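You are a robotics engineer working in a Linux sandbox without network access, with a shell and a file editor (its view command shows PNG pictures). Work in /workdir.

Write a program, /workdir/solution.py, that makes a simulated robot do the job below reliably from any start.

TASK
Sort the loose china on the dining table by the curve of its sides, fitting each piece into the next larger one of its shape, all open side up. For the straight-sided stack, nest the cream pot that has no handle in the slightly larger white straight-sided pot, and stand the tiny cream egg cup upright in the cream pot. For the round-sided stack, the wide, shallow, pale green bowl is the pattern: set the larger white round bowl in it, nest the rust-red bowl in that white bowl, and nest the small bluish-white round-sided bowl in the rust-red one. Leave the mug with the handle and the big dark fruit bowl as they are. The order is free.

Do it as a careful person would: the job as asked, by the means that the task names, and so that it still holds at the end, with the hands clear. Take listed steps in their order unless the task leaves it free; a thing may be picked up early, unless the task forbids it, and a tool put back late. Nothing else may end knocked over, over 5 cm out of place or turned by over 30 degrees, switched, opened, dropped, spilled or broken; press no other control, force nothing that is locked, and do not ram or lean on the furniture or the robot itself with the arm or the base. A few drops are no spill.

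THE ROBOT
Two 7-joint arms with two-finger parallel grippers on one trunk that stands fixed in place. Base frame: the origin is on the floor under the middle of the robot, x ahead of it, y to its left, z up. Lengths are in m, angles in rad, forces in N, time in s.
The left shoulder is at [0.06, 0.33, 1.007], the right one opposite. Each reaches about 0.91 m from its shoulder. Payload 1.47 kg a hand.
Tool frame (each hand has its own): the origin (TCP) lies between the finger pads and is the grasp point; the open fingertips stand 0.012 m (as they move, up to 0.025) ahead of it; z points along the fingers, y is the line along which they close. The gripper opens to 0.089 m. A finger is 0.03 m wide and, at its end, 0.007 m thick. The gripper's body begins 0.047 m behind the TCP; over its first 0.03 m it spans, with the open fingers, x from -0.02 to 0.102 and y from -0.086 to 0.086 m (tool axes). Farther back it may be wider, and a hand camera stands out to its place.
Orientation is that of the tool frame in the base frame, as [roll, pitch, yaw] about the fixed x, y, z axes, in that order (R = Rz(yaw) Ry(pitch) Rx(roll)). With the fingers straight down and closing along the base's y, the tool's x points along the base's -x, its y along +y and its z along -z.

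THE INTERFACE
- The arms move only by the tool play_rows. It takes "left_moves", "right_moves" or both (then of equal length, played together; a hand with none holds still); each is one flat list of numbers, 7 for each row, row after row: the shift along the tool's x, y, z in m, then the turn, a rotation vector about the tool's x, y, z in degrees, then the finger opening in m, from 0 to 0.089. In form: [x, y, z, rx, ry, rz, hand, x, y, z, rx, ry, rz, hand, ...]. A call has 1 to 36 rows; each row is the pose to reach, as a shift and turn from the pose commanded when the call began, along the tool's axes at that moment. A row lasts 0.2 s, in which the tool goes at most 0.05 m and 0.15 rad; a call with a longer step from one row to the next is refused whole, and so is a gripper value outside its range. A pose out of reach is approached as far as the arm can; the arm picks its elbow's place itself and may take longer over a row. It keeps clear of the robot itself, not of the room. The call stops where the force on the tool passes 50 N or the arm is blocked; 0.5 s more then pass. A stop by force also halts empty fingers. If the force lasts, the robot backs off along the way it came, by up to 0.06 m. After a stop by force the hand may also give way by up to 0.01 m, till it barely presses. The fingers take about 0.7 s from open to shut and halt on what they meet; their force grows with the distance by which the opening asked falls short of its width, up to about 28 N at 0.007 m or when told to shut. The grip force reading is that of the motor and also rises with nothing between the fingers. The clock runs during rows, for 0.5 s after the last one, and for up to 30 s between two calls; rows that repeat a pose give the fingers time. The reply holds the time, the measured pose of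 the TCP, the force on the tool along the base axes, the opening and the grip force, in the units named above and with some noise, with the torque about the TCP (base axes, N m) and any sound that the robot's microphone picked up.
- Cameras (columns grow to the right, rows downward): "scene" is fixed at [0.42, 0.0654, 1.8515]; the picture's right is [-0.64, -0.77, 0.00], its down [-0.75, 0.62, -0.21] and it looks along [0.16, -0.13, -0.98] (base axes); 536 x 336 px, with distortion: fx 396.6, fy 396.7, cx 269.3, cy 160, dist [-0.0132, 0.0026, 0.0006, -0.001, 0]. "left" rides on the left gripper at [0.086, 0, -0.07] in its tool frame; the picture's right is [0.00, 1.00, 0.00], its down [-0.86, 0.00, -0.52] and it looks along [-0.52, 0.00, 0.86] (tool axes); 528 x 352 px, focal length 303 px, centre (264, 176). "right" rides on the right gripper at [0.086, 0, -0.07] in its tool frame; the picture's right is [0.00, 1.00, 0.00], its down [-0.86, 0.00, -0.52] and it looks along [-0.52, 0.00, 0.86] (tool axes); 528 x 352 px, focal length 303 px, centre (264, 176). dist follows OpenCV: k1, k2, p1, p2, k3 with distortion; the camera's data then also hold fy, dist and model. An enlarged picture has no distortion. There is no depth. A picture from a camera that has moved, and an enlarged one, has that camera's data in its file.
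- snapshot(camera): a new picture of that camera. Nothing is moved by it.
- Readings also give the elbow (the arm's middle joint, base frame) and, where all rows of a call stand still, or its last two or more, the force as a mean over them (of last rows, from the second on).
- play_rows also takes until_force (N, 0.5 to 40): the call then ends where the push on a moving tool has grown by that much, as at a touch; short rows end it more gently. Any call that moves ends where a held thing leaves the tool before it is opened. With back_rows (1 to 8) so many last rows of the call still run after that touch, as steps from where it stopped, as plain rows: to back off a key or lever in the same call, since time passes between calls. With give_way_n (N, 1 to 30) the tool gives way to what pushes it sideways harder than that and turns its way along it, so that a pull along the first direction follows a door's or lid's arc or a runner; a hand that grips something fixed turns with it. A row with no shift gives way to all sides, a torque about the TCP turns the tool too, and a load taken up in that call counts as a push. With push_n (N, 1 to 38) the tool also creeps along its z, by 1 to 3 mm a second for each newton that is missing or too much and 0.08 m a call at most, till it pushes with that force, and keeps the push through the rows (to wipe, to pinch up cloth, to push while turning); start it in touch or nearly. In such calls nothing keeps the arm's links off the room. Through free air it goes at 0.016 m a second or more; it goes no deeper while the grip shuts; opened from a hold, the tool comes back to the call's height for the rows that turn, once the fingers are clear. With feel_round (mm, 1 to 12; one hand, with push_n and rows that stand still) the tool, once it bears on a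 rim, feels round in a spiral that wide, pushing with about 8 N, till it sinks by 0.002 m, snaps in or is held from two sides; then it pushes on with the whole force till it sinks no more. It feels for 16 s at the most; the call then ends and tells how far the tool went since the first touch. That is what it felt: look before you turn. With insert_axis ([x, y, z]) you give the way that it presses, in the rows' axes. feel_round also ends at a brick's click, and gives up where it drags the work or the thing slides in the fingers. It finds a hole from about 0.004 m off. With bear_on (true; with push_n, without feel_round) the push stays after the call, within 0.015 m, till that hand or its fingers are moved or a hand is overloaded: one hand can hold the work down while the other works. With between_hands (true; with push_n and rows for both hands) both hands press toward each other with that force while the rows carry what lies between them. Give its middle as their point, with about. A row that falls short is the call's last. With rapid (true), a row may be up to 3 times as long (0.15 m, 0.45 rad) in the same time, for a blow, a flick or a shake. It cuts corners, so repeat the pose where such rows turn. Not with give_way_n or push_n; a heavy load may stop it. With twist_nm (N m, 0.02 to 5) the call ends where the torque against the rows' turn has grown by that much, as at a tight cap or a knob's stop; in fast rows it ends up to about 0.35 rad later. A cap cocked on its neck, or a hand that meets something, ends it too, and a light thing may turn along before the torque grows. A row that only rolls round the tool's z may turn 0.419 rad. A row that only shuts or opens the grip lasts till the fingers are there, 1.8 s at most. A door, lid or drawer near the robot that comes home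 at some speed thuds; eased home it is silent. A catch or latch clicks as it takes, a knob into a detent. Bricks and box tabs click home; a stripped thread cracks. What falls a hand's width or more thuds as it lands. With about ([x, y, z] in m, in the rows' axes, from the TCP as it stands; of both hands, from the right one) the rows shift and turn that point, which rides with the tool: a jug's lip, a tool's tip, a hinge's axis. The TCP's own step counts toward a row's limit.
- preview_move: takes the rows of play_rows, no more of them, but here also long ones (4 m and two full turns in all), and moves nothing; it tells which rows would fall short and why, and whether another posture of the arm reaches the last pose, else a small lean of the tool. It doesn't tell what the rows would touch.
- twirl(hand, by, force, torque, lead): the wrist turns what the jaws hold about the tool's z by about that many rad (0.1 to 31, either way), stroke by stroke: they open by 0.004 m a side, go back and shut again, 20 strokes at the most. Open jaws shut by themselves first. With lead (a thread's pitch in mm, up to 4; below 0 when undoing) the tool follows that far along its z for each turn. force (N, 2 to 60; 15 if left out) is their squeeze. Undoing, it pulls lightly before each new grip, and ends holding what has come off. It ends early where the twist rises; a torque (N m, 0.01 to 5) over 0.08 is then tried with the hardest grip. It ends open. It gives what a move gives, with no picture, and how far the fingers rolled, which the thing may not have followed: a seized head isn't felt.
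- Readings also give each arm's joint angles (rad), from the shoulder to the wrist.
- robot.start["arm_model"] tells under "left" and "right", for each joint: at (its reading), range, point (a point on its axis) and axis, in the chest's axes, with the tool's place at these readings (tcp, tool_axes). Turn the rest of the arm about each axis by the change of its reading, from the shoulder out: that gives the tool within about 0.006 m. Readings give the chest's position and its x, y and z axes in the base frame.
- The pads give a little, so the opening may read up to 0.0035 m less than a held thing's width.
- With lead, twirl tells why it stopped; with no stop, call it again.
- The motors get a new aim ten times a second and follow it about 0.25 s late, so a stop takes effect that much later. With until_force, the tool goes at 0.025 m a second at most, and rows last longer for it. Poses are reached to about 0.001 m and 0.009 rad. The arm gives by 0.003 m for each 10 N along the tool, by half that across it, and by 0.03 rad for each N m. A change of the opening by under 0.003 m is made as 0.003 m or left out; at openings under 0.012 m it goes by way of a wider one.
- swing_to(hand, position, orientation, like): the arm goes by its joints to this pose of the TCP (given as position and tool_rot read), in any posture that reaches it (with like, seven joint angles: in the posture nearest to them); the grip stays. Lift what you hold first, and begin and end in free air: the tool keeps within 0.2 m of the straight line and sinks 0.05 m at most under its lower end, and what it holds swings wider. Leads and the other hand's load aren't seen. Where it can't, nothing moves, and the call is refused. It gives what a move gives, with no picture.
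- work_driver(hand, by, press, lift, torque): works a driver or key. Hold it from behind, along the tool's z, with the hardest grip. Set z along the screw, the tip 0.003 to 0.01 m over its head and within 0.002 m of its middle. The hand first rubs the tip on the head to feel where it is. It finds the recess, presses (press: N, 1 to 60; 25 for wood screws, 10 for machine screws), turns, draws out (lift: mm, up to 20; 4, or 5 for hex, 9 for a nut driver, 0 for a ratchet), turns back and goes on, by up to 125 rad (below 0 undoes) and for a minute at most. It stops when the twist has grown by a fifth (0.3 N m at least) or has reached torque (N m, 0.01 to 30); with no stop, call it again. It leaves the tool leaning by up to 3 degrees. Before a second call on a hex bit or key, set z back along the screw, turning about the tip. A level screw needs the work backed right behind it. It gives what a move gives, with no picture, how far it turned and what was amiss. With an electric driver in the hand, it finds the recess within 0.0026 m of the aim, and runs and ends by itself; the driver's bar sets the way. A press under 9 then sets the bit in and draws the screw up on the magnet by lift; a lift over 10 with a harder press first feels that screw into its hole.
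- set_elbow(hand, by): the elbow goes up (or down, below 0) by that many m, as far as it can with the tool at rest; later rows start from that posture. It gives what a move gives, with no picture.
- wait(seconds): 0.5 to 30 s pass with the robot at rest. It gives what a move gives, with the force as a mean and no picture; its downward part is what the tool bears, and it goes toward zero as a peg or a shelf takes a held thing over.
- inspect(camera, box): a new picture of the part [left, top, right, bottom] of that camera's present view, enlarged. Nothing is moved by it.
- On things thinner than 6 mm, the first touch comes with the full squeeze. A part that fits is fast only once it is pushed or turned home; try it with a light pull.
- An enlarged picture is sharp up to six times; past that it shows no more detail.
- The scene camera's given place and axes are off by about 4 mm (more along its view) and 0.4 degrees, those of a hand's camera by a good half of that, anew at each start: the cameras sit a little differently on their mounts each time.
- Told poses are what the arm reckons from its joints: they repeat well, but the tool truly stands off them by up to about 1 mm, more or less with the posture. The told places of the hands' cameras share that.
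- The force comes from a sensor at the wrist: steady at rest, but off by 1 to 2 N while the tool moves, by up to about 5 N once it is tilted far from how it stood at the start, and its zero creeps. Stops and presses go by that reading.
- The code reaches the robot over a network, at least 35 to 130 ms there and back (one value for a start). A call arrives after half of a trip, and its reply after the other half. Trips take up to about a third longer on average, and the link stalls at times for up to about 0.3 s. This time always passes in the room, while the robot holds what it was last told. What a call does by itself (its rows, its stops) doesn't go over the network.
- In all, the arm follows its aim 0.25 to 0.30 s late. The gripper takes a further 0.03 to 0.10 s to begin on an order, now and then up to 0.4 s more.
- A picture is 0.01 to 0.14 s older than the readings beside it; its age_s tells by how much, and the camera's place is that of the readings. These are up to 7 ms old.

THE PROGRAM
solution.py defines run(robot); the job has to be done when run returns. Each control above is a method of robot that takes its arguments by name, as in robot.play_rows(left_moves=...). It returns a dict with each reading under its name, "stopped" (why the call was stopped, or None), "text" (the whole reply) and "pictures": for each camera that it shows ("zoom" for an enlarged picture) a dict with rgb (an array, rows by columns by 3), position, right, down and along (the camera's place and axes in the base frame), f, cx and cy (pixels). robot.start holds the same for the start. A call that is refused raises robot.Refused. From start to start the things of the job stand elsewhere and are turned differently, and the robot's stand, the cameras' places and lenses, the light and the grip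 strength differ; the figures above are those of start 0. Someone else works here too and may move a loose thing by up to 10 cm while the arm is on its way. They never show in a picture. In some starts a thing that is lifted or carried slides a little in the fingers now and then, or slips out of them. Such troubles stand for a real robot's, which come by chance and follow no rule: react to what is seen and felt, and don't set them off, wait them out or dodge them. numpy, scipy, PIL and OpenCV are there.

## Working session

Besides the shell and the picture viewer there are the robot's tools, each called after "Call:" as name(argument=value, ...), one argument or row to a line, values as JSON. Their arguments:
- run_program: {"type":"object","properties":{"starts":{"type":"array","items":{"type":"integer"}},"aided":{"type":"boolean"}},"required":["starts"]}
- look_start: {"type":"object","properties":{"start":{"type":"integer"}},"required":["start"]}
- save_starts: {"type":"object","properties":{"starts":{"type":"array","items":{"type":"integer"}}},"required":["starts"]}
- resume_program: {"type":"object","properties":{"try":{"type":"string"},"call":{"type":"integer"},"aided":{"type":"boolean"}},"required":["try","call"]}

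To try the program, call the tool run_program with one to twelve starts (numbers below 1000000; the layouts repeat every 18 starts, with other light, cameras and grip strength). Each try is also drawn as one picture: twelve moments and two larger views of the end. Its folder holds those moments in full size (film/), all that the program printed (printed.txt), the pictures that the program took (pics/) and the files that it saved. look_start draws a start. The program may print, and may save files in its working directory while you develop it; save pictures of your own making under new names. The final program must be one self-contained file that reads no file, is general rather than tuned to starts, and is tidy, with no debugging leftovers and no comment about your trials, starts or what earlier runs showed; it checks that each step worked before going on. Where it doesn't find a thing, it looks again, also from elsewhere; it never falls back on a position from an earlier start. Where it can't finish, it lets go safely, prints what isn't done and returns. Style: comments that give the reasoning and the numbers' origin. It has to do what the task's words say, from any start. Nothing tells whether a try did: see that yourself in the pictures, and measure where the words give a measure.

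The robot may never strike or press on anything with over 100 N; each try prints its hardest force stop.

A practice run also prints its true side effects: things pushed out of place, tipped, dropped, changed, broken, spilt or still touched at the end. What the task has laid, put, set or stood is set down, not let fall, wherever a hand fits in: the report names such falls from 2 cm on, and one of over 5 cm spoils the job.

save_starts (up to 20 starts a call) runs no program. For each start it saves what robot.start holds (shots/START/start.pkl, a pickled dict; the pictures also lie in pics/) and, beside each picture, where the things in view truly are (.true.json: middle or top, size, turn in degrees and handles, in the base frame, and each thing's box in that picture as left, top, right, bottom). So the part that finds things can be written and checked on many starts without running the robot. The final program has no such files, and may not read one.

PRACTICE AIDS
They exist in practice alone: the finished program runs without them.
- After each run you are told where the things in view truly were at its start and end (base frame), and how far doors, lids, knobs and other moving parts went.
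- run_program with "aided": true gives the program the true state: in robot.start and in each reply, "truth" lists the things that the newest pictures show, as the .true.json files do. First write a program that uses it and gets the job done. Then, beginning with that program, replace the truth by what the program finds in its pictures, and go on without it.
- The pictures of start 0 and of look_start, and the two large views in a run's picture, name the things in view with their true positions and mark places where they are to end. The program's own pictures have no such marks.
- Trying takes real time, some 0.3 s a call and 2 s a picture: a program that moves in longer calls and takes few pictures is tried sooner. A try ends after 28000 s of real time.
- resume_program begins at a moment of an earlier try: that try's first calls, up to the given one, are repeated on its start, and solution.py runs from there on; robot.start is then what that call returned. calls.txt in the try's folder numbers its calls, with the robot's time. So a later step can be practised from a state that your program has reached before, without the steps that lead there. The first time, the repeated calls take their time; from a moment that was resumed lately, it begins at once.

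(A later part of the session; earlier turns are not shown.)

View /workdir/dev/sheet.png

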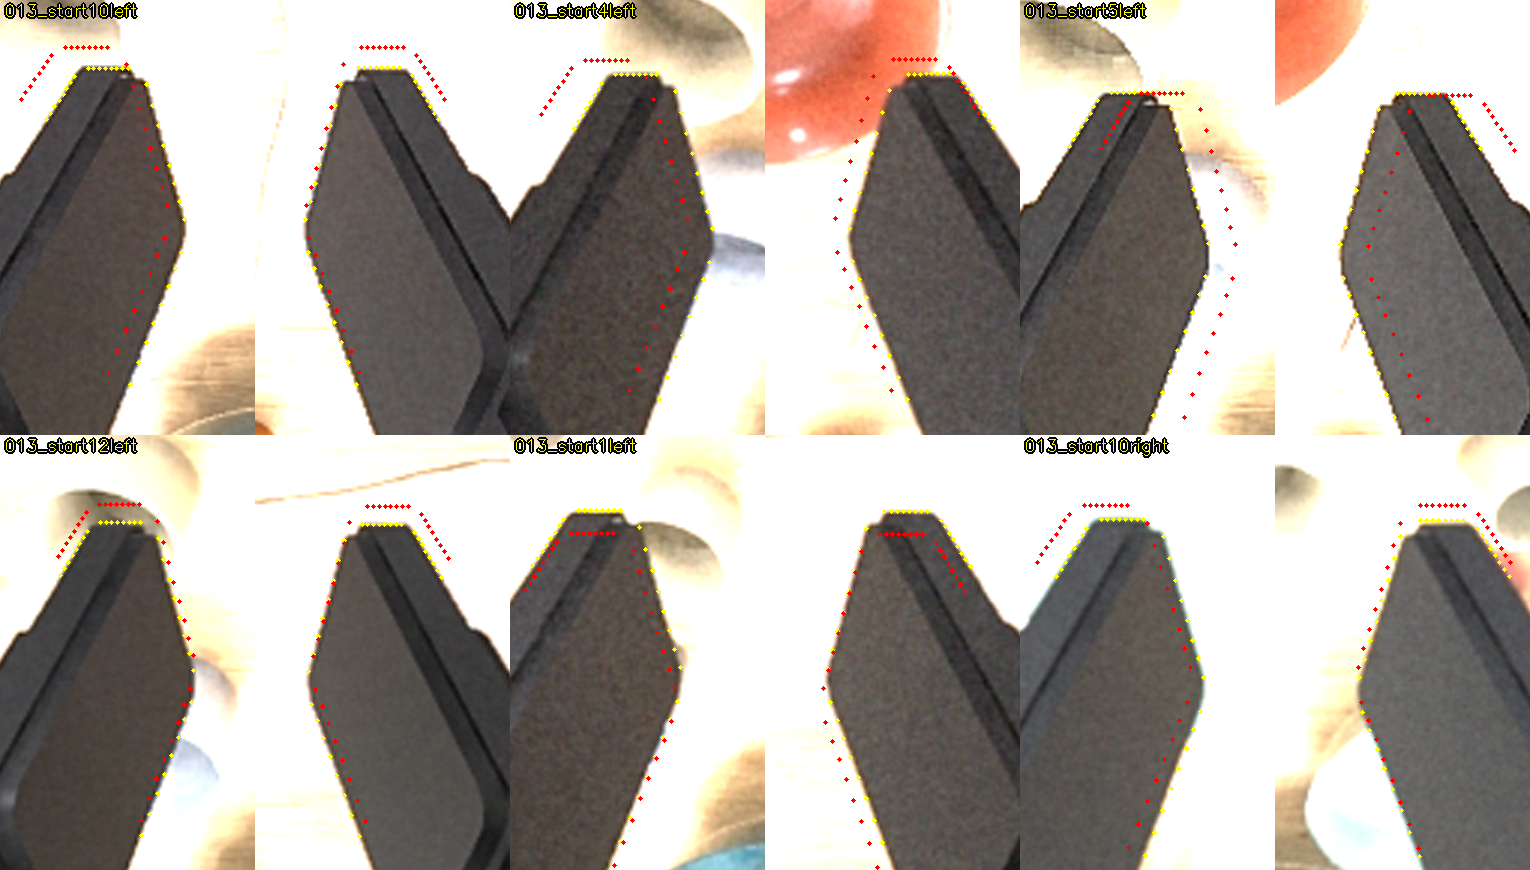

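```bash
cd /workdir && wc -l src/*.py dev/*.py && cat src/p0*.py 2>/dev/null; cat src/p1_things.py src/p2_see.py
```

```text
  123 src/p1_things.py
  156 src/p2_see.py
   64 src/p3_find.py
   71 src/p4_survey.py
  197 src/p5_arm.py
  116 src/p6_plan.py
  239 src/p7_job.py
   67 dev/base.py
   15 dev/common.py
   19 dev/e1.py
   35 dev/e2.py
   32 dev/e3.py
   26 dev/e4.py
   30 dev/e5.py
   29 dev/e6.py
   17 dev/fing.py
   55 dev/fing2.py
   23 dev/logs.py
   14 dev/mont.py
   31 dev/prof.py
   21 dev/reach.py
   23 dev/rimprof.py
   14 dev/sheet.py
   26 dev/t_cal.py
   11 dev/t_err.py
   16 dev/t_hand.py
   16 dev/t_hand2.py
   18 dev/t_plan.py
   21 dev/t_scene.py
   10 dev/t_scene2.py
    9 dev/t_show.py
   10 dev/tr.py
   51 dev/wrap.py
 1605 total
"""Nests the loose china on the table into a straight-sided and a round-sided stack.

Every piece is known by the circle of its rim. The fixed camera finds the pieces; a hand's
camera measures each one again just before it is gripped, while it is held and after it is
let go. A piece is pinched by its wall, carried low and lowered by feel. Whatever does not go
as expected ends that attempt safely, and the next one is planned from a new look at the table.
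"""
from dataclasses import dataclass

import cv2
import numpy as np
from scipy.spatial.transform import Rotation

UP = np.array([0.0, 0.0, 1.0])
TABLE = 0.76    # the dining table's height


class Trouble(Exception):
    """An attempt did not go as planned; the message says how."""


# ---------------------------------------------------------------------------- the china

@dataclass(frozen=True)
class Kind:
    """A piece of china. Sizes are measured off its outline from above and from the side."""
    name: str
    radius: float   # of the rim's outer edge
    height: float
    floor: float    # height of the inner floor, on which the next smaller piece stands
    base: float     # radius of that floor
    lean: float     # of the upper wall from the vertical, degrees
    depth: float    # how far down the wall the fingers pinch it


EGG_CUP = Kind("egg cup", 0.024, 0.048, 0.005, 0.017, 4, 0.015)
CREAM_POT = Kind("cream pot", 0.040, 0.055, 0.005, 0.031, 6, 0.012)
WHITE_POT = Kind("white pot", 0.050, 0.060, 0.005, 0.039, 6, 0.012)
SMALL_BOWL = Kind("small bluish-white bowl", 0.055, 0.046, 0.007, 0.022, 15, 0.013)
RED_BOWL = Kind("rust-red bowl", 0.070, 0.061, 0.007, 0.028, 15, 0.016)
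WHITE_BOWL = Kind("white bowl", 0.075, 0.056, 0.007, 0.031, 18, 0.020)
GREEN_BOWL = Kind("pale green bowl", 0.105, 0.047, 0.007, 0.047, 30, 0.020)
STACKS = ((WHITE_POT, CREAM_POT, EGG_CUP), (GREEN_BOWL, WHITE_BOWL, RED_BOWL, SMALL_BOWL))
KINDS = STACKS[0] + STACKS[1]
WALL = 0.0036       # thickness of every piece at its rim
BEVEL = 0.0015      # the rim's two edges lie this much under its crest


@dataclass(frozen=True)
class Piece:
    """Where a piece is: the middle of its rim and the way in which it opens."""
    kind: Kind
    centre: np.ndarray
    axis: np.ndarray

    @property
    def tilt(self):
        return np.degrees(np.arccos(np.clip(self.axis[2], -1, 1)))

    @property
    def foot(self):
        return self.centre - self.kind.height * self.axis

    def shifted(self, by):
        return Piece(self.kind, self.centre + by, self.axis)

    def seat(self, kind):
        """Where a piece of that kind is when it stands in the middle of this one."""
        return Piece(kind, self.foot + (self.kind.floor + kind.height) * self.axis, self.axis)

    def hull(self):
        """Points on the outside: round the rim, the belly and the foot."""
        kind, out = self.kind, spokes(self.axis, 24)[0]
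        belly = kind.radius - kind.height / 2 * np.tan(np.radians(kind.lean))
        rings = ((0, kind.radius), (0.5, belly), (1, kind.base + WALL))
        return np.vstack([self.centre - share * kind.height * self.axis + radius * out
                          for share, radius in rings])

    def wall_distance(self, points):
        """How far points are from the wall, taken as a cone through the rim."""
        offset = points - self.centre
        height = offset @ self.axis
        radius = np.linalg.norm(offset - height[..., None] * self.axis, axis=-1)
        flat = np.stack([radius - self.kind.radius + WALL / 2, height], -1)
        lean = np.radians(self.kind.lean)
        down = np.array([-np.sin(lean), -np.cos(lean)])
        nearest = np.clip(flat @ down, 0, self.kind.height)[..., None] * down
        return np.linalg.norm(flat - nearest, axis=-1) - WALL / 2


def standing(kind, point):
    """A piece that stands upright on the table at that place."""
    return Piece(kind, np.array([point[0], point[1], TABLE + kind.height]), UP)


def upright(piece, height):
    """The piece set level, with its rim at that height."""
    return Piece(piece.kind, np.r_[piece.centre[:2], height], UP)


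def apart(first, second):
    """The horizontal distance between two points."""
    return np.linalg.norm((first - second)[..., :2], axis=-1)


def unit(v):
    return v / np.linalg.norm(v, axis=-1, keepdims=True)


def level(azimuth):
    """Horizontal unit vectors."""
    return np.stack([np.cos(azimuth), np.sin(azimuth), np.zeros_like(azimuth)], -1)


def spokes(axes, count):
    """For each axis: unit vectors from it to `count` points round it, and the tangents there."""
    axes = axes[..., None, :]
    first = unit(np.cross(axes, [0.6, 0.64, 0.48]))    # any direction that no axis takes
    second = np.cross(axes, first)
    angle = np.linspace(0, 2 * np.pi, count, endpoint=False)[:, None]
    return (np.cos(angle) * first + np.sin(angle) * second,
            np.cos(angle) * second - np.sin(angle) * first)


# ---------------------------------------------------------------------------- pictures

class View:
    """A picture and its camera; `shift` corrects the camera's told place."""

    def __init__(self, picture, shift=0.0):
        self.origin = np.asarray(picture["position"], float) + shift
        self.axes = np.array([picture[k] for k in ("right", "down", "along")], float)
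        self.focal = np.array([picture["f"], picture.get("fy", picture["f"])])
        self.middle = np.array([picture["cx"], picture["cy"]]) - 0.5   # as array indices
        self.dist = picture.get("dist")
        self.rgb = np.asarray(picture["rgb"], np.float32)
        smooth = cv2.GaussianBlur(self.rgb, (0, 0), 0.8)    # against the sensor's grain
        du, dv = (cv2.Sobel(smooth, -1, *order, scale=1 / 8) for order in ((1, 0), (0, 1)))
        # Gradient products over all three colours: cream on wood differs in hue alone.
        # The fourth layer is 1 where the picture counts, 0 where something stands in front.
        self.layers = np.dstack([(du * du).mean(2), (du * dv).mean(2), (dv * dv).mean(2),
                                 np.ones(self.rgb.shape[:2], np.float32)])

    def project(self, points):
        local = (points - self.origin) @ self.axes.T
        flat = local[..., :2] / np.maximum(local[..., 2:], 0.005)
        if self.dist is not None:
            k1, k2, p1, p2, k3 = self.dist
            x, y = flat[..., 0], flat[..., 1]
            r2 = x * x + y * y
            radial = 1 + r2 * (k1 + r2 * (k2 + r2 * k3))
            flat = np.stack([x * radial + 2 * p1 * x * y + p2 * (r2 + 2 * x * x),
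                             y * radial + p1 * (r2 + 2 * y * y) + 2 * p2 * x * y], -1)
        return flat * self.focal + self.middle

    @staticmethod
    def sample(image, pixels):
        """The image's values at rows of pixels; 0 outside it."""
        grid = pixels.reshape(-1, pixels.shape[-2], 2).astype(np.float32)
        values = cv2.remap(image, grid, None, cv2.INTER_LINEAR)
        return values.reshape(pixels.shape[:-1] + image.shape[2:])

    def hide(self, points):
        """Leaves out what lies behind the convex body with these corners."""
        mask = np.zeros(self.rgb.shape[:2], np.uint8)
        outline = cv2.convexHull(np.int32(np.clip(self.project(points), -4000, 4000)))
        cv2.fillConvexPoly(mask, outline, 1)
        self.layers[cv2.dilate(mask, np.ones((5, 5), np.uint8)) > 0] = 0

    def edge(self, pixels, direction):
        """How surely (0 to 1) an edge runs through the pixels that way, and if they count."""
        uu, uv, vv, counts = np.moveaxis(self.sample(self.layers, pixels), -1, 0)
        a, b = direction[..., 0], direction[..., 1]
        along = np.sqrt(np.maximum(uu * a * a + 2 * uv * a * b + vv * b * b, 0))
        across = np.sqrt(np.maximum(uu + vv - along * along, 0))
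        # 6 grey levels a pixel is about three times what the wood's grain gives.
        return np.maximum(across - along, 0) / (across + 6), counts

    def rim_score(self, kind, centres, axes, count=72):
        """How well rims at these places match the picture, and what share of each is in view."""
        out, tangent = spokes(axes, count)
        centres, axes = centres[..., None, :], axes[..., None, :]
        outer = centres + kind.radius * out - BEVEL * axes
        pixels = self.project(outer)
        direction = unit(self.project(outer + 1e-4 * tangent) - pixels + 1e-9)
        score, counts = self.edge(pixels, direction)
        # The crest and the inner edge are fainter, but they tell which edge is the outer one.
        crest = self.edge(self.project(outer - WALL / 2 * out + BEVEL * axes), direction)[0]
        inner = self.edge(self.project(outer - WALL * out), direction)[0]
        score = (0.55 * score + 0.45 * np.maximum(crest, inner)) * counts
        seen = counts.mean(-1)
        return score.mean(-1) / np.maximum(seen, 0.35), seen    # a short arc proves little


def best_fit(score, start, spread, rounds=14, count=160):
    """Climbs from `start` to the parameters with the best score (cross-entropy method)."""
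    random = np.random.default_rng(0)
    mean, cov = np.array(start, float), np.diag(np.square(spread))
    best = (-np.inf, mean)
    for _ in range(rounds):
        trials = random.multivariate_normal(mean, cov, count, method="eigh")
        trials[0] = best[1]
        scores = score(trials)
        order = np.argsort(-scores)[:count // 8]
        best = (scores[order[0]], trials[order[0]])
        steps = trials[order] - mean
        mean, cov = trials[order].mean(0), 0.3 * cov + 0.7 * steps.T @ steps / len(steps)
    return best


def fit_rim(view, guess, sideways, lengthways, tilt):
    """The piece near `guess` that fits the picture best, its score and its share in view.

    The three spreads say how far off the guess may well be: across its axis and along it (m)
    and in tilt (degrees). They are the width of the search and of a mild pull toward the guess.
    """
    kind = guess.kind
    frame = np.vstack([spokes(guess.axis, 4)[0][:2], guess.axis])
    spread = np.array([sideways, sideways, lengthways, np.radians(tilt), np.radians(tilt)])

    def place(q):
        return guess.centre + q[..., :3] @ frame, unit(guess.axis + q[..., 3:] @ frame[:2])

    def score(q, count=72):
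        return view.rim_score(kind, *place(q), count)[0] - 0.006 * np.square(q / spread).sum(-1)

    # An edge is only about 3 pixels wide, so seeds come from a grid of half that pitch.
    pitch = 1.5 * np.linalg.norm(guess.centre - view.origin) / view.focal[0]
    pitch = max(pitch, sideways / 10)
    steps = np.arange(-2.2 * sideways, 2.2 * sideways + pitch / 2, pitch)
    heights = lengthways * np.array([-1.0, 0.0, 1.0] if lengthways > 0.002 else [0.0])
    grid = np.stack(np.meshgrid(steps, steps, heights, [0.0], [0.0]), -1).reshape(-1, 5)
    scores, fits = score(grid, 36), []
    for _ in range(3):
        seed = grid[np.argmax(scores)]
        fits.append(best_fit(score, seed, np.r_[[1.5 * pitch] * 2, 0.6 * spread[2:]]))
        scores[np.linalg.norm(grid[:, :2] - seed[:2], axis=1) < 3 * pitch] = -1
    piece = Piece(kind, *place(max(fits, key=lambda fit: fit[0])[1]))
    return (piece, *view.rim_score(kind, piece.centre, piece.axis))


# Straight stretches of a wide-open finger's outline as its own camera sees them, in the tool
# frame with y counted from the pad: the tip, the plate's back, the pad's far side and its end.
# Each has the direction that leads off the finger.
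FINGER_OUTLINE = np.array([
    [(0.0151, 0.0020, 0.0109), (0.0151, 0.0069, 0.0109), (0, 0, 1)],
    [(0.0151, 0.0079, 0.0094), (0.0151, 0.0079, 0.0019), (0, 1, 0)],
    [(-0.0151, 0.0006, 0.0084), (-0.0151, 0.0006, -0.0106), (0, -1, 0)],
    [(0.0121, 0.0006, 0.0114), (-0.0121, 0.0006, 0.0114), (0, -1, 0)]])


def camera_shift(picture, position, rotation, opening):
    """How far a hand's camera sits off its told place (tool axes), judged by the open fingers.

    Returns the shift and the contrast along the outline, which tells if they were found.
    """
    view = View(picture)
    grey = cv2.GaussianBlur(view.rgb.mean(2), (0, 0), 1.0)
    points, normals = [], []
    for mirror in ([1, 1, 1], [1, -1, 1]):
        for first, last, off in FINGER_OUTLINE:
            line = position + (np.linspace(first, last, 8) + [0, opening / 2, 0]) * mirror @ rotation.T
            pixels = view.project(line)
            normal = unit((pixels[-1] - pixels[0])[::-1] * [1, -1])
            outside = view.project(line[0] + 0.001 * rotation @ (off * mirror)) - pixels[0]
            points.extend(line)
            normals.extend([normal * np.sign(normal @ outside)] * len(line))
    points, normals = np.array(points), 1.2 * np.array(normals)

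    def contrast(shifts):
        pixels = view.project(points - (shifts @ rotation.T)[:, None])
        rise = view.sample(grey, pixels + normals) - view.sample(grey, pixels - normals)
        return np.sqrt(np.maximum(rise, 0)).mean(1)

    steps = np.arange(-0.008, 0.0081, 0.0008)   # the mounts scatter by 2 mm; four times that
    grid = np.stack(np.meshgrid(steps, steps, steps), -1).reshape(-1, 3)
    value, shift = best_fit(contrast, grid[np.argmax(contrast(grid))], [0.0006] * 3)
    return shift, value
```

```bash
cd /workdir && cat src/p3_find.py src/p4_survey.py src/p5_arm.py
```

```text
class TopView:
    """The fixed camera's picture, redrawn as a map of the level plane at one height."""
    PITCH = 0.0025                  # about one pixel of that camera on the table
    CORNER = np.array([0.25, -0.9])  # with SIZE: all that either arm can reach ahead
    SIZE = (360, 720)

    def __init__(self, view, height):
        self.view, self.height = view, height
        cells = np.stack(np.meshgrid(*map(np.arange, self.SIZE), indexing="ij"), -1)
        self.points = np.dstack([self.CORNER + cells * self.PITCH, np.full(self.SIZE, height)])
        self.pixels = view.project(self.points)
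        self.rgb = view.sample(view.rgb, self.pixels)

    def rings(self, kinds, count=32):
        """For each kind, the places that look most like a rim of its size, with their scores."""
        totals = {kind: 0.0 for kind in kinds}
        for angle in np.linspace(0, np.pi, count // 2, endpoint=False):
            ahead = self.view.project(self.points + 1e-4 * level(angle + np.pi / 2))
            edges = self.view.edge(self.pixels, unit(ahead - self.pixels))[0].astype(np.float32)
            for kind in kinds:
                for side in (1, -1):
                    # At this scale the rim's edges merge; the inner is the stronger on pots.
                    pair = []
                    for radius in (kind.radius, kind.radius - WALL):
                        dx, dy = side * radius / self.PITCH * level(angle)[:2]
                        pair.append(cv2.warpAffine(edges, np.array([[1, 0, -dy], [0, 1, -dx]]),
                                                   self.SIZE[::-1]))
                    totals[kind] = totals[kind] + (np.maximum(*pair) + np.add(*pair) / 2) / 2 / count
        found = {}
        for kind, total in totals.items():
            peaks = np.argwhere((total == cv2.dilate(total, np.ones((9, 9)))) & (total > 0.2))
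            peaks = sorted(map(tuple, peaks), key=lambda peak: -total[peak])[:15]
            found[kind] = [(total[peak], self.points[peak]) for peak in peaks]
        return found


def along_ray(view, point, height):
    """The point at that height which the camera sees in the same place."""
    ray = point - view.origin
    return view.origin + ray * (height - view.origin[2]) / ray[..., 2:]


def tone(rgb):
    """Brightness, redness (over green) and blueness (over green) as logarithms."""
    r, g, b = np.moveaxis(np.log(np.asarray(rgb) + 4), -1, 0)
    return np.stack([g, r - g, b - g], -1)


def tones(view, piece):
    """The tone of a piece's inner wall and of its floor."""
    kind, out = piece.kind, spokes(piece.axis, 24)[0]
    # The wall is read on the half that faces the camera, 6 and 12 mm under the rim.
    facing = out[np.argsort(out @ (view.origin - piece.centre))[:12]]
    wall = [piece.centre - depth * piece.axis
            + (kind.radius - WALL - depth * np.tan(np.radians(kind.lean))) * facing
            for depth in (0.006, 0.012)]
    # On a slanting view the near wall hides part of the floor, so look a little farther.
    middle = piece.foot + kind.floor * piece.axis
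    middle = 0.7 * middle + 0.3 * along_ray(view, piece.centre, middle[2])
    floor = [middle + kind.base * share * out for share in (0.2, 0.4)]
    return np.array([tone(np.median(view.sample(view.rgb, view.project(np.vstack(part))), 0))
                     for part in (wall, floor)])



# ---------------------------------------------------------------------------- the survey

# Tones of the inner wall and the floor relative to the wood, which cancels light and colour cast.
TONES = {WHITE_POT: [[0.05, -0.12, 0.21], [-0.20, -0.14, 0.23]],
         CREAM_POT: [[0.10, -0.05, 0.05], [-0.53, -0.01, -0.01]],
         EGG_CUP: [[-0.31, -0.02, 0.01], [-1.04, -0.01, -0.01]],
         GREEN_BOWL: [[-0.08, -0.21, 0.12], [0.11, -0.20, 0.13]],
         WHITE_BOWL: [[0.26, -0.10, 0.17], [0.25, -0.10, 0.16]],
         RED_BOWL: [[-0.66, 0.53, -0.14], [-0.70, 0.47, -0.05]],
         SMALL_BOWL: [[0.11, -0.14, 0.23], [0.13, -0.14, 0.23]]}
TONE_SCATTER = np.array([[0.12, 0.04, 0.04], [0.16, 0.04, 0.04]])


class Survey:
    """What one picture of the table shows: the pieces that are open to view, and bare wood."""

    def __init__(self, robot, camera, view, heights):
        """`heights` has the kinds to look for, with the heights at which their rims should be."""
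        self.view = view
        top = TopView(view, TABLE + 0.053)
        ahead = (abs(top.points[..., 0] - 0.75) < 0.2) & (abs(top.points[..., 1]) < 0.35)
        self.wood = tone(np.median(top.rgb[ahead & top.rgb.any(2)], 0))
        zooms, rated = [], []
        for kind, rings in top.rings(list(heights)).items():
            guesses = [(score, Piece(kind, along_ray(view, point, heights[kind]), UP))
                       for score, point in rings]
            guesses = sorted(((score - self.off_tone(guess), guess) for score, guess in guesses),
                             key=lambda pair: -pair[0])
            for value, guess in guesses[:3]:
                if value < 0.3:
                    break
                zoom = next((z for place, z in zooms if apart(place, guess.centre) < 0.03), None)
                if zoom is None:
                    zoom = self.enlarge(robot, camera, guess)
                    zooms.append((guess.centre, zoom))
                piece, score, _ = fit_rim(zoom, guess, 0.003, 0.002, 1)
                rated.append((score - self.off_tone(piece), piece))
        self.rated = rated
        self.pieces = {}
        for value, piece in sorted(rated, key=lambda pair: -pair[0]):
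            taken = any(apart(piece.centre, other.centre) < max(piece.kind.radius, other.kind.radius)
                        for other in self.pieces.values())
            if value > 0.3 and piece.kind not in self.pieces and not taken:
                self.pieces[piece.kind] = piece

    def off_tone(self, piece):
        """What a piece's colour takes off its rim's score."""
        miss = tones(self.view, piece) - self.wood - TONES[piece.kind]
        return 0.04 * np.linalg.norm(miss / TONE_SCATTER)

    def enlarge(self, robot, camera, piece):
        """A view of the piece with a margin, at about 0.5 mm a pixel for the small ones."""
        scale = self.view.focal[0] / np.linalg.norm(piece.centre - self.view.origin)
        half = scale * max(0.085, piece.kind.radius + 0.03) * np.array([1.6, 1])
        middle, size = self.view.project(piece.centre), self.view.rgb.shape[1::-1]
        box = np.r_[np.maximum(middle - half, 0), np.minimum(middle + half, size)]
        picture = robot.inspect(camera=camera, box=[int(side) for side in box])["pictures"]["zoom"]
        return View(picture, self.view.origin - picture["position"])

    def bare(self, points):
        """Whether the camera sees wood through these points, so that nothing can be at them."""
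        seen = tone(self.view.sample(self.view.rgb, self.view.project(points))) - self.wood
        return (abs(seen[..., 0] + 0.15) < 0.5) & (abs(seen[..., 1:]) < 0.1).all(-1)

    def cluttered(self, points):
        """Whether something other than the china may be at these points."""
        known = [apart(along_ray(self.view, points, piece.centre[2]), piece.centre)
                 < piece.kind.radius + 0.02 for piece in self.pieces.values()]
        return ~(self.bare(points) | np.any(known, 0))


# ---------------------------------------------------------------------------- the arms

WIDE = 0.089    # the gripper's full opening
TIP = 0.024     # nearly shut fingertips stand this far ahead of the TCP


@dataclass(frozen=True)
class Pose:
    """The TCP's position and the tool's axes (as columns) in the base frame."""
    position: np.ndarray
    rotation: np.ndarray

    @property
    def heading(self):
        """The azimuth of the side on which the hand's camera stands out."""
        return np.arctan2(self.rotation[1, 0], self.rotation[0, 0])

    def shifted(self, by):
        return Pose(self.position + by, self.rotation)

    def place(self, points):
        """Points of the tool frame in the base frame."""
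        return self.position + points @ self.rotation.T

    def carrying(self, held):
        """A piece of the tool frame in the base frame."""
        return Piece(held.kind, self.place(held.centre), self.rotation @ held.axis)

    def holding(self, piece):
        """A piece of the base frame in the tool frame."""
        return Piece(piece.kind, (piece.centre - self.position) @ self.rotation,
                     piece.axis @ self.rotation)


def leaning(heading, lean=0.0):
    """Tool axes with the camera toward `heading` and the fingers leaning that way from plumb."""
    return Rotation.from_euler("xyz", [np.pi, -lean, heading]).as_matrix()


def blend(start, goal, shares, about):
    """Poses between two others, with the tool-frame point `about` on a straight line.

    The heading never passes the robot's own side, where the last joint has its stop.
    """
    ends = [Rotation.from_matrix(leaning(p.heading).T @ p.rotation) for p in (start, goal)]
    turn = (ends[0].inv() * ends[1]).as_rotvec()
    poses = []
    for share in shares:
        rotation = (leaning(start.heading + share * (goal.heading - start.heading))
                    @ (ends[0] * Rotation.from_rotvec(share * turn)).as_matrix())
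        point = (1 - share) * start.place(about) + share * goal.place(about)
        poses.append(Pose(point - rotation @ about, rotation))
    return poses


def finger_corners(opening, side):
    """The corners of one finger (tool frame): 7 mm thick at its tip, 20 mm at the knuckle."""
    tip = np.interp(opening, [0.035, 0.05, 0.07, WIDE], [TIP, 0.022, 0.018, 0.012])
    outline = ((0, tip), (0.008, tip), (0, tip - 0.045), (0.02, tip - 0.045))
    return np.array([(x, side * (opening / 2 + y), z) for x in (-0.016, 0.016) for y, z in outline])


class Arm:
    """One arm with its gripper and camera."""

    def __init__(self, robot, name):
        self.robot, self.name = robot, name
        self.sign = 1 if name == "left" else -1
        self.shoulder = np.array([0.06, self.sign * 0.33, 1.007])
        self.reply = robot.start
        self.asked = WIDE
        self.parked = False
        self.shift = np.zeros(3)
        self.calibrate(robot.start["pictures"][name])

    def reading(self, what):
        return self.reply[f"{self.name}_{what}"]

    @property
    def pose(self):
        return Pose(np.array(self.reading("position")),
                    Rotation.from_euler("xyz", self.reading("tool_rot")).as_matrix())

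    @property
    def holds(self):
        """Whether a wall is between the shut fingers: it reads 4 mm or more, air reads 0."""
        return (self.asked == 0 and self.reading("opening") > 0.002
                and self.reading("finger_force") > 5)

    def bearing(self, point):
        return np.arctan2(*(point - self.shoulder)[1::-1])

    def strain(self, pose):
        """How awkward a pose is for the arm: 0 if easy, about 1 near a limit, inf beyond it.

        The lengths come from robot.start["arm_model"]. The wrist lies 0.247 m behind the TCP
        and 0.076 m off the tool's axis, toward the shoulder. The upper arm is 0.298 m long, and
        the forearm 0.351 m, with its axis 0.22 rad under the line from the elbow to the wrist.
        """
        along = pose.rotation[:, 2]
        way = pose.position - 0.247 * along - self.shoulder
        way -= 0.076 * unit(way - (way @ along) * along)
        span = np.linalg.norm(way)
        if not 0.2 < span < 0.64:
            return np.inf
        dip = np.arccos((span ** 2 + 0.351 ** 2 - 0.298 ** 2) / (2 * span * 0.351)) + 0.22
        bend = np.arccos(along @ way / span) - dip
        if bend < 0.2:      # past straight, the wrist flips over and the arm loses its reach
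            return np.inf
        return max(0, span - 0.6) / 0.04 + max(0, 0.5 - bend) / 0.3

    def calibrate(self, picture):
        pose = self.pose
        shift, contrast = camera_shift(picture, pose.position, pose.rotation, self.reading("opening"))
        if contrast > 5:    # the outline of dark fingers on a light ground gives 8 to 10
            self.shift = shift

    def look(self):
        """A new picture from the hand's camera, with the fingers left out."""
        pose = self.pose
        picture = self.robot.snapshot(camera=self.name)["pictures"][self.name]
        view = View(picture, pose.rotation @ self.shift)
        for side in (1, -1):
            view.hide(pose.place(finger_corners(self.reading("opening"), side)))
        return view

    def rows(self, poses):
        """The poses as the robot's rows. These count from the measured pose, not the commanded
        one, which takes out the arm's sag under a load."""
        start, rows = self.pose, []
        for pose in poses:
            turn = Rotation.from_matrix(start.rotation.T @ pose.rotation)
            rows += [*(pose.position - start.position) @ start.rotation,
                     *turn.as_rotvec(degrees=True), self.asked]
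        return {f"{self.name}_moves": [float(number) for number in rows]}

    def can_pass(self, stations):
        """Whether the joints can take the tool from here through all these poses."""
        poses = []
        for start, goal in zip([self.pose] + stations, stations):
            poses += blend(start, goal, np.linspace(0.25, 1, 4), np.zeros(3))
        return "fall short" not in self.robot.preview_move(**self.rows(poses))["text"]

    def follow(self, poses, **options):
        """Goes through the poses, one a row. Returns why it was stopped, if it was."""
        self.parked = False
        for first in range(0, len(poses), 24):      # 24 rows make less than half a turn
            part = poses[first:first + 24]
            self.reply = self.robot.play_rows(**self.rows(part), **options)
            if self.reply["stopped"]:
                return self.reply["stopped"]
            if np.linalg.norm(self.pose.position - part[-1].position) > 0.008:
                raise Trouble(f"the {self.name} arm falls short of its aim")
        return None

    def line(self, goal, step, about=np.zeros(3)):
        """The rows of a straight move, each at most `step` m and 0.12 rad long."""
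        probes = blend(self.pose, goal, np.linspace(0, 1, 9), about)
        need = max(max(np.linalg.norm(b.position - a.position) / step,
                       Rotation.from_matrix(a.rotation.T @ b.rotation).magnitude() / 0.12)
                   for a, b in zip(probes, probes[1:]))
        count = max(1, int(np.ceil(8 * need)))
        return blend(self.pose, goal, np.arange(1, count + 1) / count, about)

    def move(self, goal, opening=None, step=0.035, about=np.zeros(3)):
        """A move through free air."""
        if opening is not None:
            self.asked = opening
        stopped = self.follow(self.line(goal, step, about))
        if stopped:
            raise Trouble(f"the {self.name} arm was stopped: {stopped}")

    def feel(self, goal, force):
        """A slow move that ends at a touch. Returns whether something stopped it."""
        return self.follow(self.line(goal, 0.004), until_force=force) is not None

    def grip(self, opening):
        self.asked = opening
        self.reply = self.robot.play_rows(**{f"{self.name}_moves": [0, 0, 0, 0, 0, 0, opening]})

    def park(self):
        """Goes beside the table, out of the fixed camera's way and the other arm's.

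        The swing also sets the posture. With the elbow out and the second joint positive, the
        arm can stretch to any part of the table without its first joint meeting a stop.
        """
        if not self.parked:
            position = np.array([0.38, self.sign * 0.58, 1.03])
            turn = Rotation.from_matrix(leaning(self.bearing(position)))
            self.reply = self.robot.swing_to(
                hand=self.name, position=position.tolist(), orientation=turn.as_euler("xyz").tolist(),
                like=[-2.2, 0.5, 1.6, 2.0, -0.5, 1.3, 0.2])
            if self.reply["stopped"]:
                raise Trouble(f"the {self.name} arm was stopped: {self.reply['stopped']}")
            self.parked = True
```

```bash
cd /workdir && cat src/p6_plan.py src/p7_job.py
```

```text
# ---------------------------------------------------------------------------- planning

STANDOFF = 0.085    # from this far back along the wall the camera sees a piece's whole rim
HEADINGS = np.radians(np.arange(-110, 111, 10))     # about the arm's bearing; the wrist allows these
# The gripper's body and camera (tool frame), with the fingers' links as they stand when shut.
BODY = np.array([(x, y, z) for x in (-0.02, 0.04, 0.102) for y in (-0.06, 0, 0.06)
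                 for z in (-0.047, -0.1)] + [(0, -0.055, -0.033), (0, 0.055, -0.033)])
PINCH_OPENING = 0.024   # puts the inner finger in the middle of the egg cup, the tightest place


@dataclass(frozen=True)
class Pinch:
    """A grip on a piece's wall, with one finger inside and one outside.

    The piece lies toward `side` (+1 or -1) of the tool's y axis. The fingers lie flat on the wall
    and may `slant` along it (rad), which lets the wrist stay nearer to the shoulder.
    """
    kind: Kind
    side: int
    slant: float

    @property
    def down(self):
        """The way down the wall, in the tool frame."""
        return np.array([-np.sin(self.slant), 0, np.cos(self.slant)])

    def backed(self, pose, by=STANDOFF):
        """The pose drawn back up the wall."""
        return pose.shifted(-by * pose.rotation @ self.down)

    @property
    def held(self):
        """The piece in the tool frame."""
        kind, lean = self.kind, np.radians(self.kind.lean)
        inward = np.array([0, self.side, 0])
        axis = np.sin(lean) * inward - np.cos(lean) * self.down
        out = -np.cos(lean) * inward - np.sin(lean) * self.down
        # The outer pad touches with its middle, the inner with its edges, 15 mm to each side.
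        outer = 0.985 * kind.radius     # the walls are faceted; this is their mean radius
        radius = (outer + np.sqrt((outer - WALL) ** 2 - 0.015 ** 2)) / 2
        depth = kind.depth - 0.008 * np.sin(self.slant)     # a slanting finger's corner dips
        return Piece(kind, np.array([0, 0, TIP]) - radius * out - depth * self.down, axis)


def pose_for(held, piece, heading):
    """The tool pose, with the camera toward `heading`, that puts a held piece where `piece` is."""
    def frame(axis, ahead):
        across = unit(np.cross(axis, ahead))
        return np.column_stack([np.cross(across, axis), across, axis])

    rotation = frame(piece.axis, level(heading)) @ frame(held.axis, np.array([1.0, 0, 0])).T
    return Pose(piece.centre - rotation @ held.centre, rotation)


def awkwardness(arm, pinch, piece, heading, others, table):
    """What speaks against holding a piece at that place with that heading; inf if it can't be."""
    pose = pose_for(pinch.held, piece, heading)
    strain = max(arm.strain(p) for p in (pose, pinch.backed(pose), pose.shifted(STANDOFF * UP)))
    if strain == np.inf:
        return np.inf
    finger = finger_corners(PINCH_OPENING, -pinch.side)
    points = pose.place(np.vstack([finger, finger * [0, 1, 1], BODY]))
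    room = min([other.wall_distance(points).min() for other in others] + [points[:, 2].min() - TABLE])
    if room < -0.002:
        return np.inf
    return (strain + 3 * max(0, 1 - room / 0.02) + 2 * table.cluttered(pose.place(BODY)).mean()
            + 0.2 * abs(heading - arm.bearing(piece.centre)))


@dataclass(frozen=True)
class Plan:
    """Which arm takes a piece how, and with which headings it picks it up and sets it down."""
    arm: Arm
    pinch: Pinch
    pick: float
    put: float
    cost: float


def best_heading(arm, pinch, piece, others, table):
    headings = arm.bearing(piece.centre) + HEADINGS
    costs = [awkwardness(arm, pinch, piece, heading, others, table) for heading in headings]
    return min(zip(costs, headings))


def plans(arms, piece, goal, others, table):
    """All ways to bring a piece to its goal in one carry, the best first."""
    beside_goal = [other for other in others if apart(other.centre, goal.centre) > other.kind.radius]
    found = []
    for arm in arms:
        for side in (1, -1):
            for slant in range(0, 36, 5):
                pinch = Pinch(piece.kind, side, np.radians(slant))
                first, pick = best_heading(arm, pinch, piece, others, table)
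                if first < np.inf:
                    second, put = best_heading(arm, pinch, goal, beside_goal, table)
                    found.append(Plan(arm, pinch, pick, put, first + second + slant / 8))
    return sorted((plan for plan in found if plan.cost < np.inf), key=lambda plan: plan.cost)


def look_poses(arm, piece):
    """Poses that show a piece in the middle of the picture from 0.23 m, the best first.

    A view about 30 degrees off plumb shows both where the rim is and how it is tilted.
    """
    bearing, rated = arm.bearing(piece.centre), []
    for lean in np.radians([0, 15, 30, 45]):
        for turn in np.radians([0, 45, -45, 90, -90]):
            rotation = leaning(bearing, lean) @ Rotation.from_rotvec([0, 0, turn]).as_matrix()
            sight = rotation @ unit(np.array([-0.4, 0, 0.9]))   # just over the fingertips
            pose = Pose(piece.centre - 0.23 * sight - rotation @ [0.086, 0, -0.07], rotation)
            slant = abs(np.arccos(-sight[2]) - np.radians(30))
            rated.append((2 * arm.strain(pose) + 2 * slant + 0.2 * abs(turn), pose))
    return [pose for cost, pose in sorted(rated, key=lambda pair: pair[0]) if cost < np.inf]


# ---------------------------------------------------------------------------- the job

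FOUND = 0.38        # a rim that is there scores 0.5 to 0.7, wood grain and shadows under 0.3
CLEAR = 0.02        # a carried piece passes this far over the rims of the others
ATTEMPTS = 6        # at one piece


def refit(view, guess, sideways, lengthways=0.002, tilt=1.0):
    """The piece as a hand's camera shows it near the guess."""
    piece, score, seen = fit_rim(view, guess, sideways, lengthways, tilt)
    if score < FOUND:
        raise Trouble(f"the {guess.kind.name} is not where it was")
    return piece


def clear_height(piece, goal, others):
    """How high a piece's rim must be to pass over all that stands along the way to its goal."""
    way = np.linspace(piece.centre, goal.centre, 30)
    rims = [other.centre[2] for other in others
            if apart(way, other.centre).min() < other.kind.radius + piece.kind.radius + 0.03]
    return max(rims + [TABLE]) + CLEAR + piece.kind.height


class Job:
    def __init__(self, robot):
        self.robot = robot
        self.arms = [Arm(robot, "left"), Arm(robot, "right")]
        self.nests = {stack: [] for stack in STACKS}    # the pieces in place, outermost first
        self.held = None                                # the gripped piece, in the tool frame

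    # ---- looking

    def survey(self):
        """Finds the loose pieces and the top piece of each stack."""
        for arm in self.arms:
            arm.park()
        heights = {}
        for stack, nest in self.nests.items():
            heights.update({kind: TABLE + kind.height for kind in stack[len(nest):]})
            heights.update({top.kind: top.centre[2] for top in nest[-1:]})
        view = View(self.robot.snapshot(camera="scene")["pictures"]["scene"])
        return Survey(self.robot, "scene", view, heights)

    def close_look(self, piece, arm=None):
        """A picture of the piece's place from a hand's camera."""
        arm = arm or min(self.arms, key=lambda arm: apart(arm.shoulder, piece.centre))
        for pose in look_poses(arm, piece)[:4]:
            if arm.can_pass([pose]):
                self.use(arm).move(pose, WIDE)
                return arm.look()
        raise Trouble(f"the {piece.kind.name} is out of reach")

    def use(self, arm):
        for other in self.arms:
            if other is not arm:
                other.park()
        return arm

    # ---- one piece

    def pick(self, plan, piece):
        """Pinches the piece, which is measured twice on the way in case it has been moved."""
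        arm, pinch = self.use(plan.arm), plan.pinch
        near = piece.kind.depth + 0.018
        for standoff, sideways in ((STANDOFF, 0.007), (near, 0.002)):
            arm.move(pinch.backed(pose_for(pinch.held, piece, plan.pick), standoff), PINCH_OPENING)
            piece = refit(arm.look(), piece, sideways)
        pose = pose_for(pinch.held, piece, plan.pick)
        arm.move(pinch.backed(pose, near - 0.008))
        if arm.feel(pose, 5):
            raise Trouble(f"a finger met something at the {piece.kind.name}")
        arm.grip(0)
        if not arm.holds:
            raise Trouble(f"the fingers missed the {piece.kind.name}")
        return piece

    def check_hold(self, arm):
        """Measures how the piece sits in the fingers. Returns the picture."""
        if not arm.holds:
            raise Trouble(f"the {self.held.kind.name} slipped out of the fingers")
        view = arm.look()
        self.held = arm.pose.holding(refit(view, arm.pose.carrying(self.held), 0.003, 0.004, 4))
        return view

    def carry(self, arm, goal, heading, others):
        """Takes the held piece, level, to above its goal, just clear of what is on the way."""
        held = self.held
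        start = arm.pose.carrying(held)
        height = clear_height(start, goal, others)
        for place, way in ((start, arm.pose.heading), (goal, heading)):
            above = upright(place, height)
            arm.move(pose_for(held, above, way), step=0.025, about=held.centre)

    def lower(self, arm, goal, heading):
        """Lowers the held piece till it touches. Returns how far that is above its goal."""
        seat = pose_for(self.held, goal, heading)
        arm.move(seat.shifted((arm.pose.carrying(self.held).centre[2] - goal.centre[2]) * UP))
        arm.feel(seat.shifted(-0.006 * UP), 3)
        return arm.pose.position[2] - seat.position[2]

    def let_go(self, plan):
        arm = plan.arm
        arm.grip(arm.reading("opening") + 0.009)
        arm.move(plan.pinch.backed(arm.pose), step=0.012)

    def put(self, plan, goal, host):
        arm, kind = plan.arm, goal.kind
        view = self.check_hold(arm)
        if host:
            view.hide(arm.pose.carrying(self.held).hull())
            goal = upright(refit(view, host, 0.002, 0.001, 0.5), host.centre[2]).seat(kind)
            inward = unit((goal.centre - pose_for(self.held, goal, plan.put).position) * [1, 1, 0])
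            goal = goal.shifted(SIDESTEP[kind] * inward)
        gap = self.lower(arm, goal, plan.put)
        if not arm.holds:
            raise Trouble(f"the {kind.name} slipped out of the fingers")
        if gap > 0.016:
            raise Trouble(f"the {kind.name} does not go down into its place")
        self.let_go(plan)

    def transfer(self, plan, piece, goal, host, others):
        arm = plan.arm
        piece = self.pick(plan, piece)
        self.held = arm.pose.holding(piece)
        try:
            arm.move(arm.pose.shifted(0.02 * UP), step=0.01)
            self.check_hold(arm)
            self.carry(arm, goal, plan.put, others)
            self.put(plan, goal, host)
        except Trouble as trouble:
            if arm.holds:
                print(f"Putting it back: {trouble}.")
                self.carry(arm, piece, plan.pick, others)
                self.lower(arm, piece, plan.pick)
                self.let_go(plan)
            raise

    def first_passable(self, options, piece, goal, others):
        """The best of the plans that the arm's joints can carry out from their present posture."""
        for plan in options[:6]:
            pick, put = (pose_for(plan.pinch.held, *end) for end in ((piece, plan.pick), (goal, plan.put)))
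            height = clear_height(piece, goal, others)
            stations = [plan.pinch.backed(pick), pick, pick.shifted((height - piece.centre[2]) * UP),
                        put.shifted((height - goal.centre[2]) * UP), put, plan.pinch.backed(put)]
            if plan.arm.can_pass(stations):
                return plan
            print("  rejected", plan.arm.name, plan.pinch.side, plan.pinch.slant, plan.cost)
        raise Trouble(f"no arm can bring the {piece.kind.name} to its place")

    def relay(self, piece, goal, others, table):
        """A bare spot where one arm can leave the piece for the other, with the plan to get there."""
        kind = piece.kind
        cells = np.stack(np.meshgrid(np.arange(0.5, 0.8, 0.02), np.arange(-0.2, 0.21, 0.02), [TABLE]), -1)
        cells = cells.reshape(-1, 3)
        disc = np.vstack([share * (kind.radius + 0.02) * spokes(UP, 24)[0] for share in (0.3, 0.65, 1)])
        free = table.bare(cells[:, None] + disc).mean(1) > 0.97
        for other in others:
            free &= apart(cells, other.centre) > other.kind.radius + kind.radius + 0.03
        options = []
        for cell in sorted(cells[free], key=lambda cell: apart(cell, np.array([0.62, 0, 0])))[:12:3]:
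            spot = standing(kind, cell)
            legs = [plans(self.arms, *ends, others, table) for ends in ((piece, spot), (spot, goal))]
            if all(legs):
                options.append((legs[0][0].cost + legs[1][0].cost, legs[0], spot))
        return min(options, key=lambda option: option[0], default=(np.inf, None, None))

    def advance(self, stack):
        """One attempt to bring the next piece of a stack into its place, or nearer to it."""
        nest = self.nests[stack]
        table = self.survey()
        top = stack[max(len(nest) - 1, 0)]
        kind = stack[stack.index(top) + 1]
        if nest and kind in table.pieces and apart(table.pieces[kind].centre, nest[-1].centre) < top.radius:
            goal = nest[-1].seat(kind)
            nest.append(self.seated(self.close_look(goal), goal))
            return
        for needed in (top, kind):
            if needed not in table.pieces:
                raise Trouble(f"the {needed.name} is not to be seen")
        host = refit(self.close_look(table.pieces[top]), table.pieces[top], 0.01)
        host = upright(host, nest[-1].centre[2] if nest else TABLE + top.height)
        if not nest:
            nest.append(host)
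        nest[:] = [piece.shifted(host.centre - nest[-1].centre) for piece in nest]
        # The fixed camera errs by up to 2 cm, but by much the same all over the table.
        error = (host.centre - table.pieces[top].centre) * [1, 1, 0]
        pieces = {k: piece.shifted(error) for k, piece in table.pieces.items()}
        piece = pieces.pop(kind)
        others = list(pieces.values()) + [p for n in self.nests.values() for p in n[:-1]]
        goal = host.seat(kind)
        options = plans(self.arms, piece, goal, others, table)
        cost = options[0].cost if options else np.inf
        if cost > 3:
            relayed, first_legs, spot = self.relay(piece, goal, others, table)
            if relayed + 2 < cost:
                plan = self.first_passable(first_legs, piece, spot, others)
                print(f"The {plan.arm.name} arm leaves the {kind.name} for the other one.")
                self.transfer(plan, piece, spot, None, others)
                return
        plan = self.first_passable(options, piece, goal, others)
        print(f"The {plan.arm.name} arm sets the {kind.name} in the {top.name}.")
        self.transfer(plan, piece, goal, host, others)
        nest.append(self.seated(plan.arm.look(), goal))

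    def seated(self, view, goal):
        """The piece in its seat, provided that the picture shows it there, upright."""
        piece = refit(view, goal, 0.004, 0.003, 3)
        if piece.tilt > 7 or piece.centre[2] - goal.centre[2] > 0.007:
            raise Trouble(f"the {goal.kind.name} sits crooked")
        return upright(piece, goal.centre[2])

    def recover(self):
        for arm in self.arms:
            if not arm.parked and not arm.holds:
                arm.grip(PINCH_OPENING)
                arm.move(arm.pose.shifted(max(0, TABLE + 0.16 - arm.pose.position[2]) * UP), step=0.012)

    def run(self):
        for stack, nest in self.nests.items():
            attempts = 0
            while len(nest) < len(stack) and attempts < ATTEMPTS:
                before = len(nest)
                try:
                    self.advance(stack)
                except (Trouble, self.robot.Refused) as trouble:
                    print(f"Trying again: {trouble}.")
                    self.recover()
                attempts = attempts + 1 if len(nest) == before else 0
        for arm in self.arms:
            arm.park()


SIDESTEP = {EGG_CUP: 0.003, CREAM_POT: 0.003, SMALL_BOWL: 0.005, RED_BOWL: 0.0, WHITE_BOWL: 0.0}


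def run(robot):
    Job(robot).run()
```

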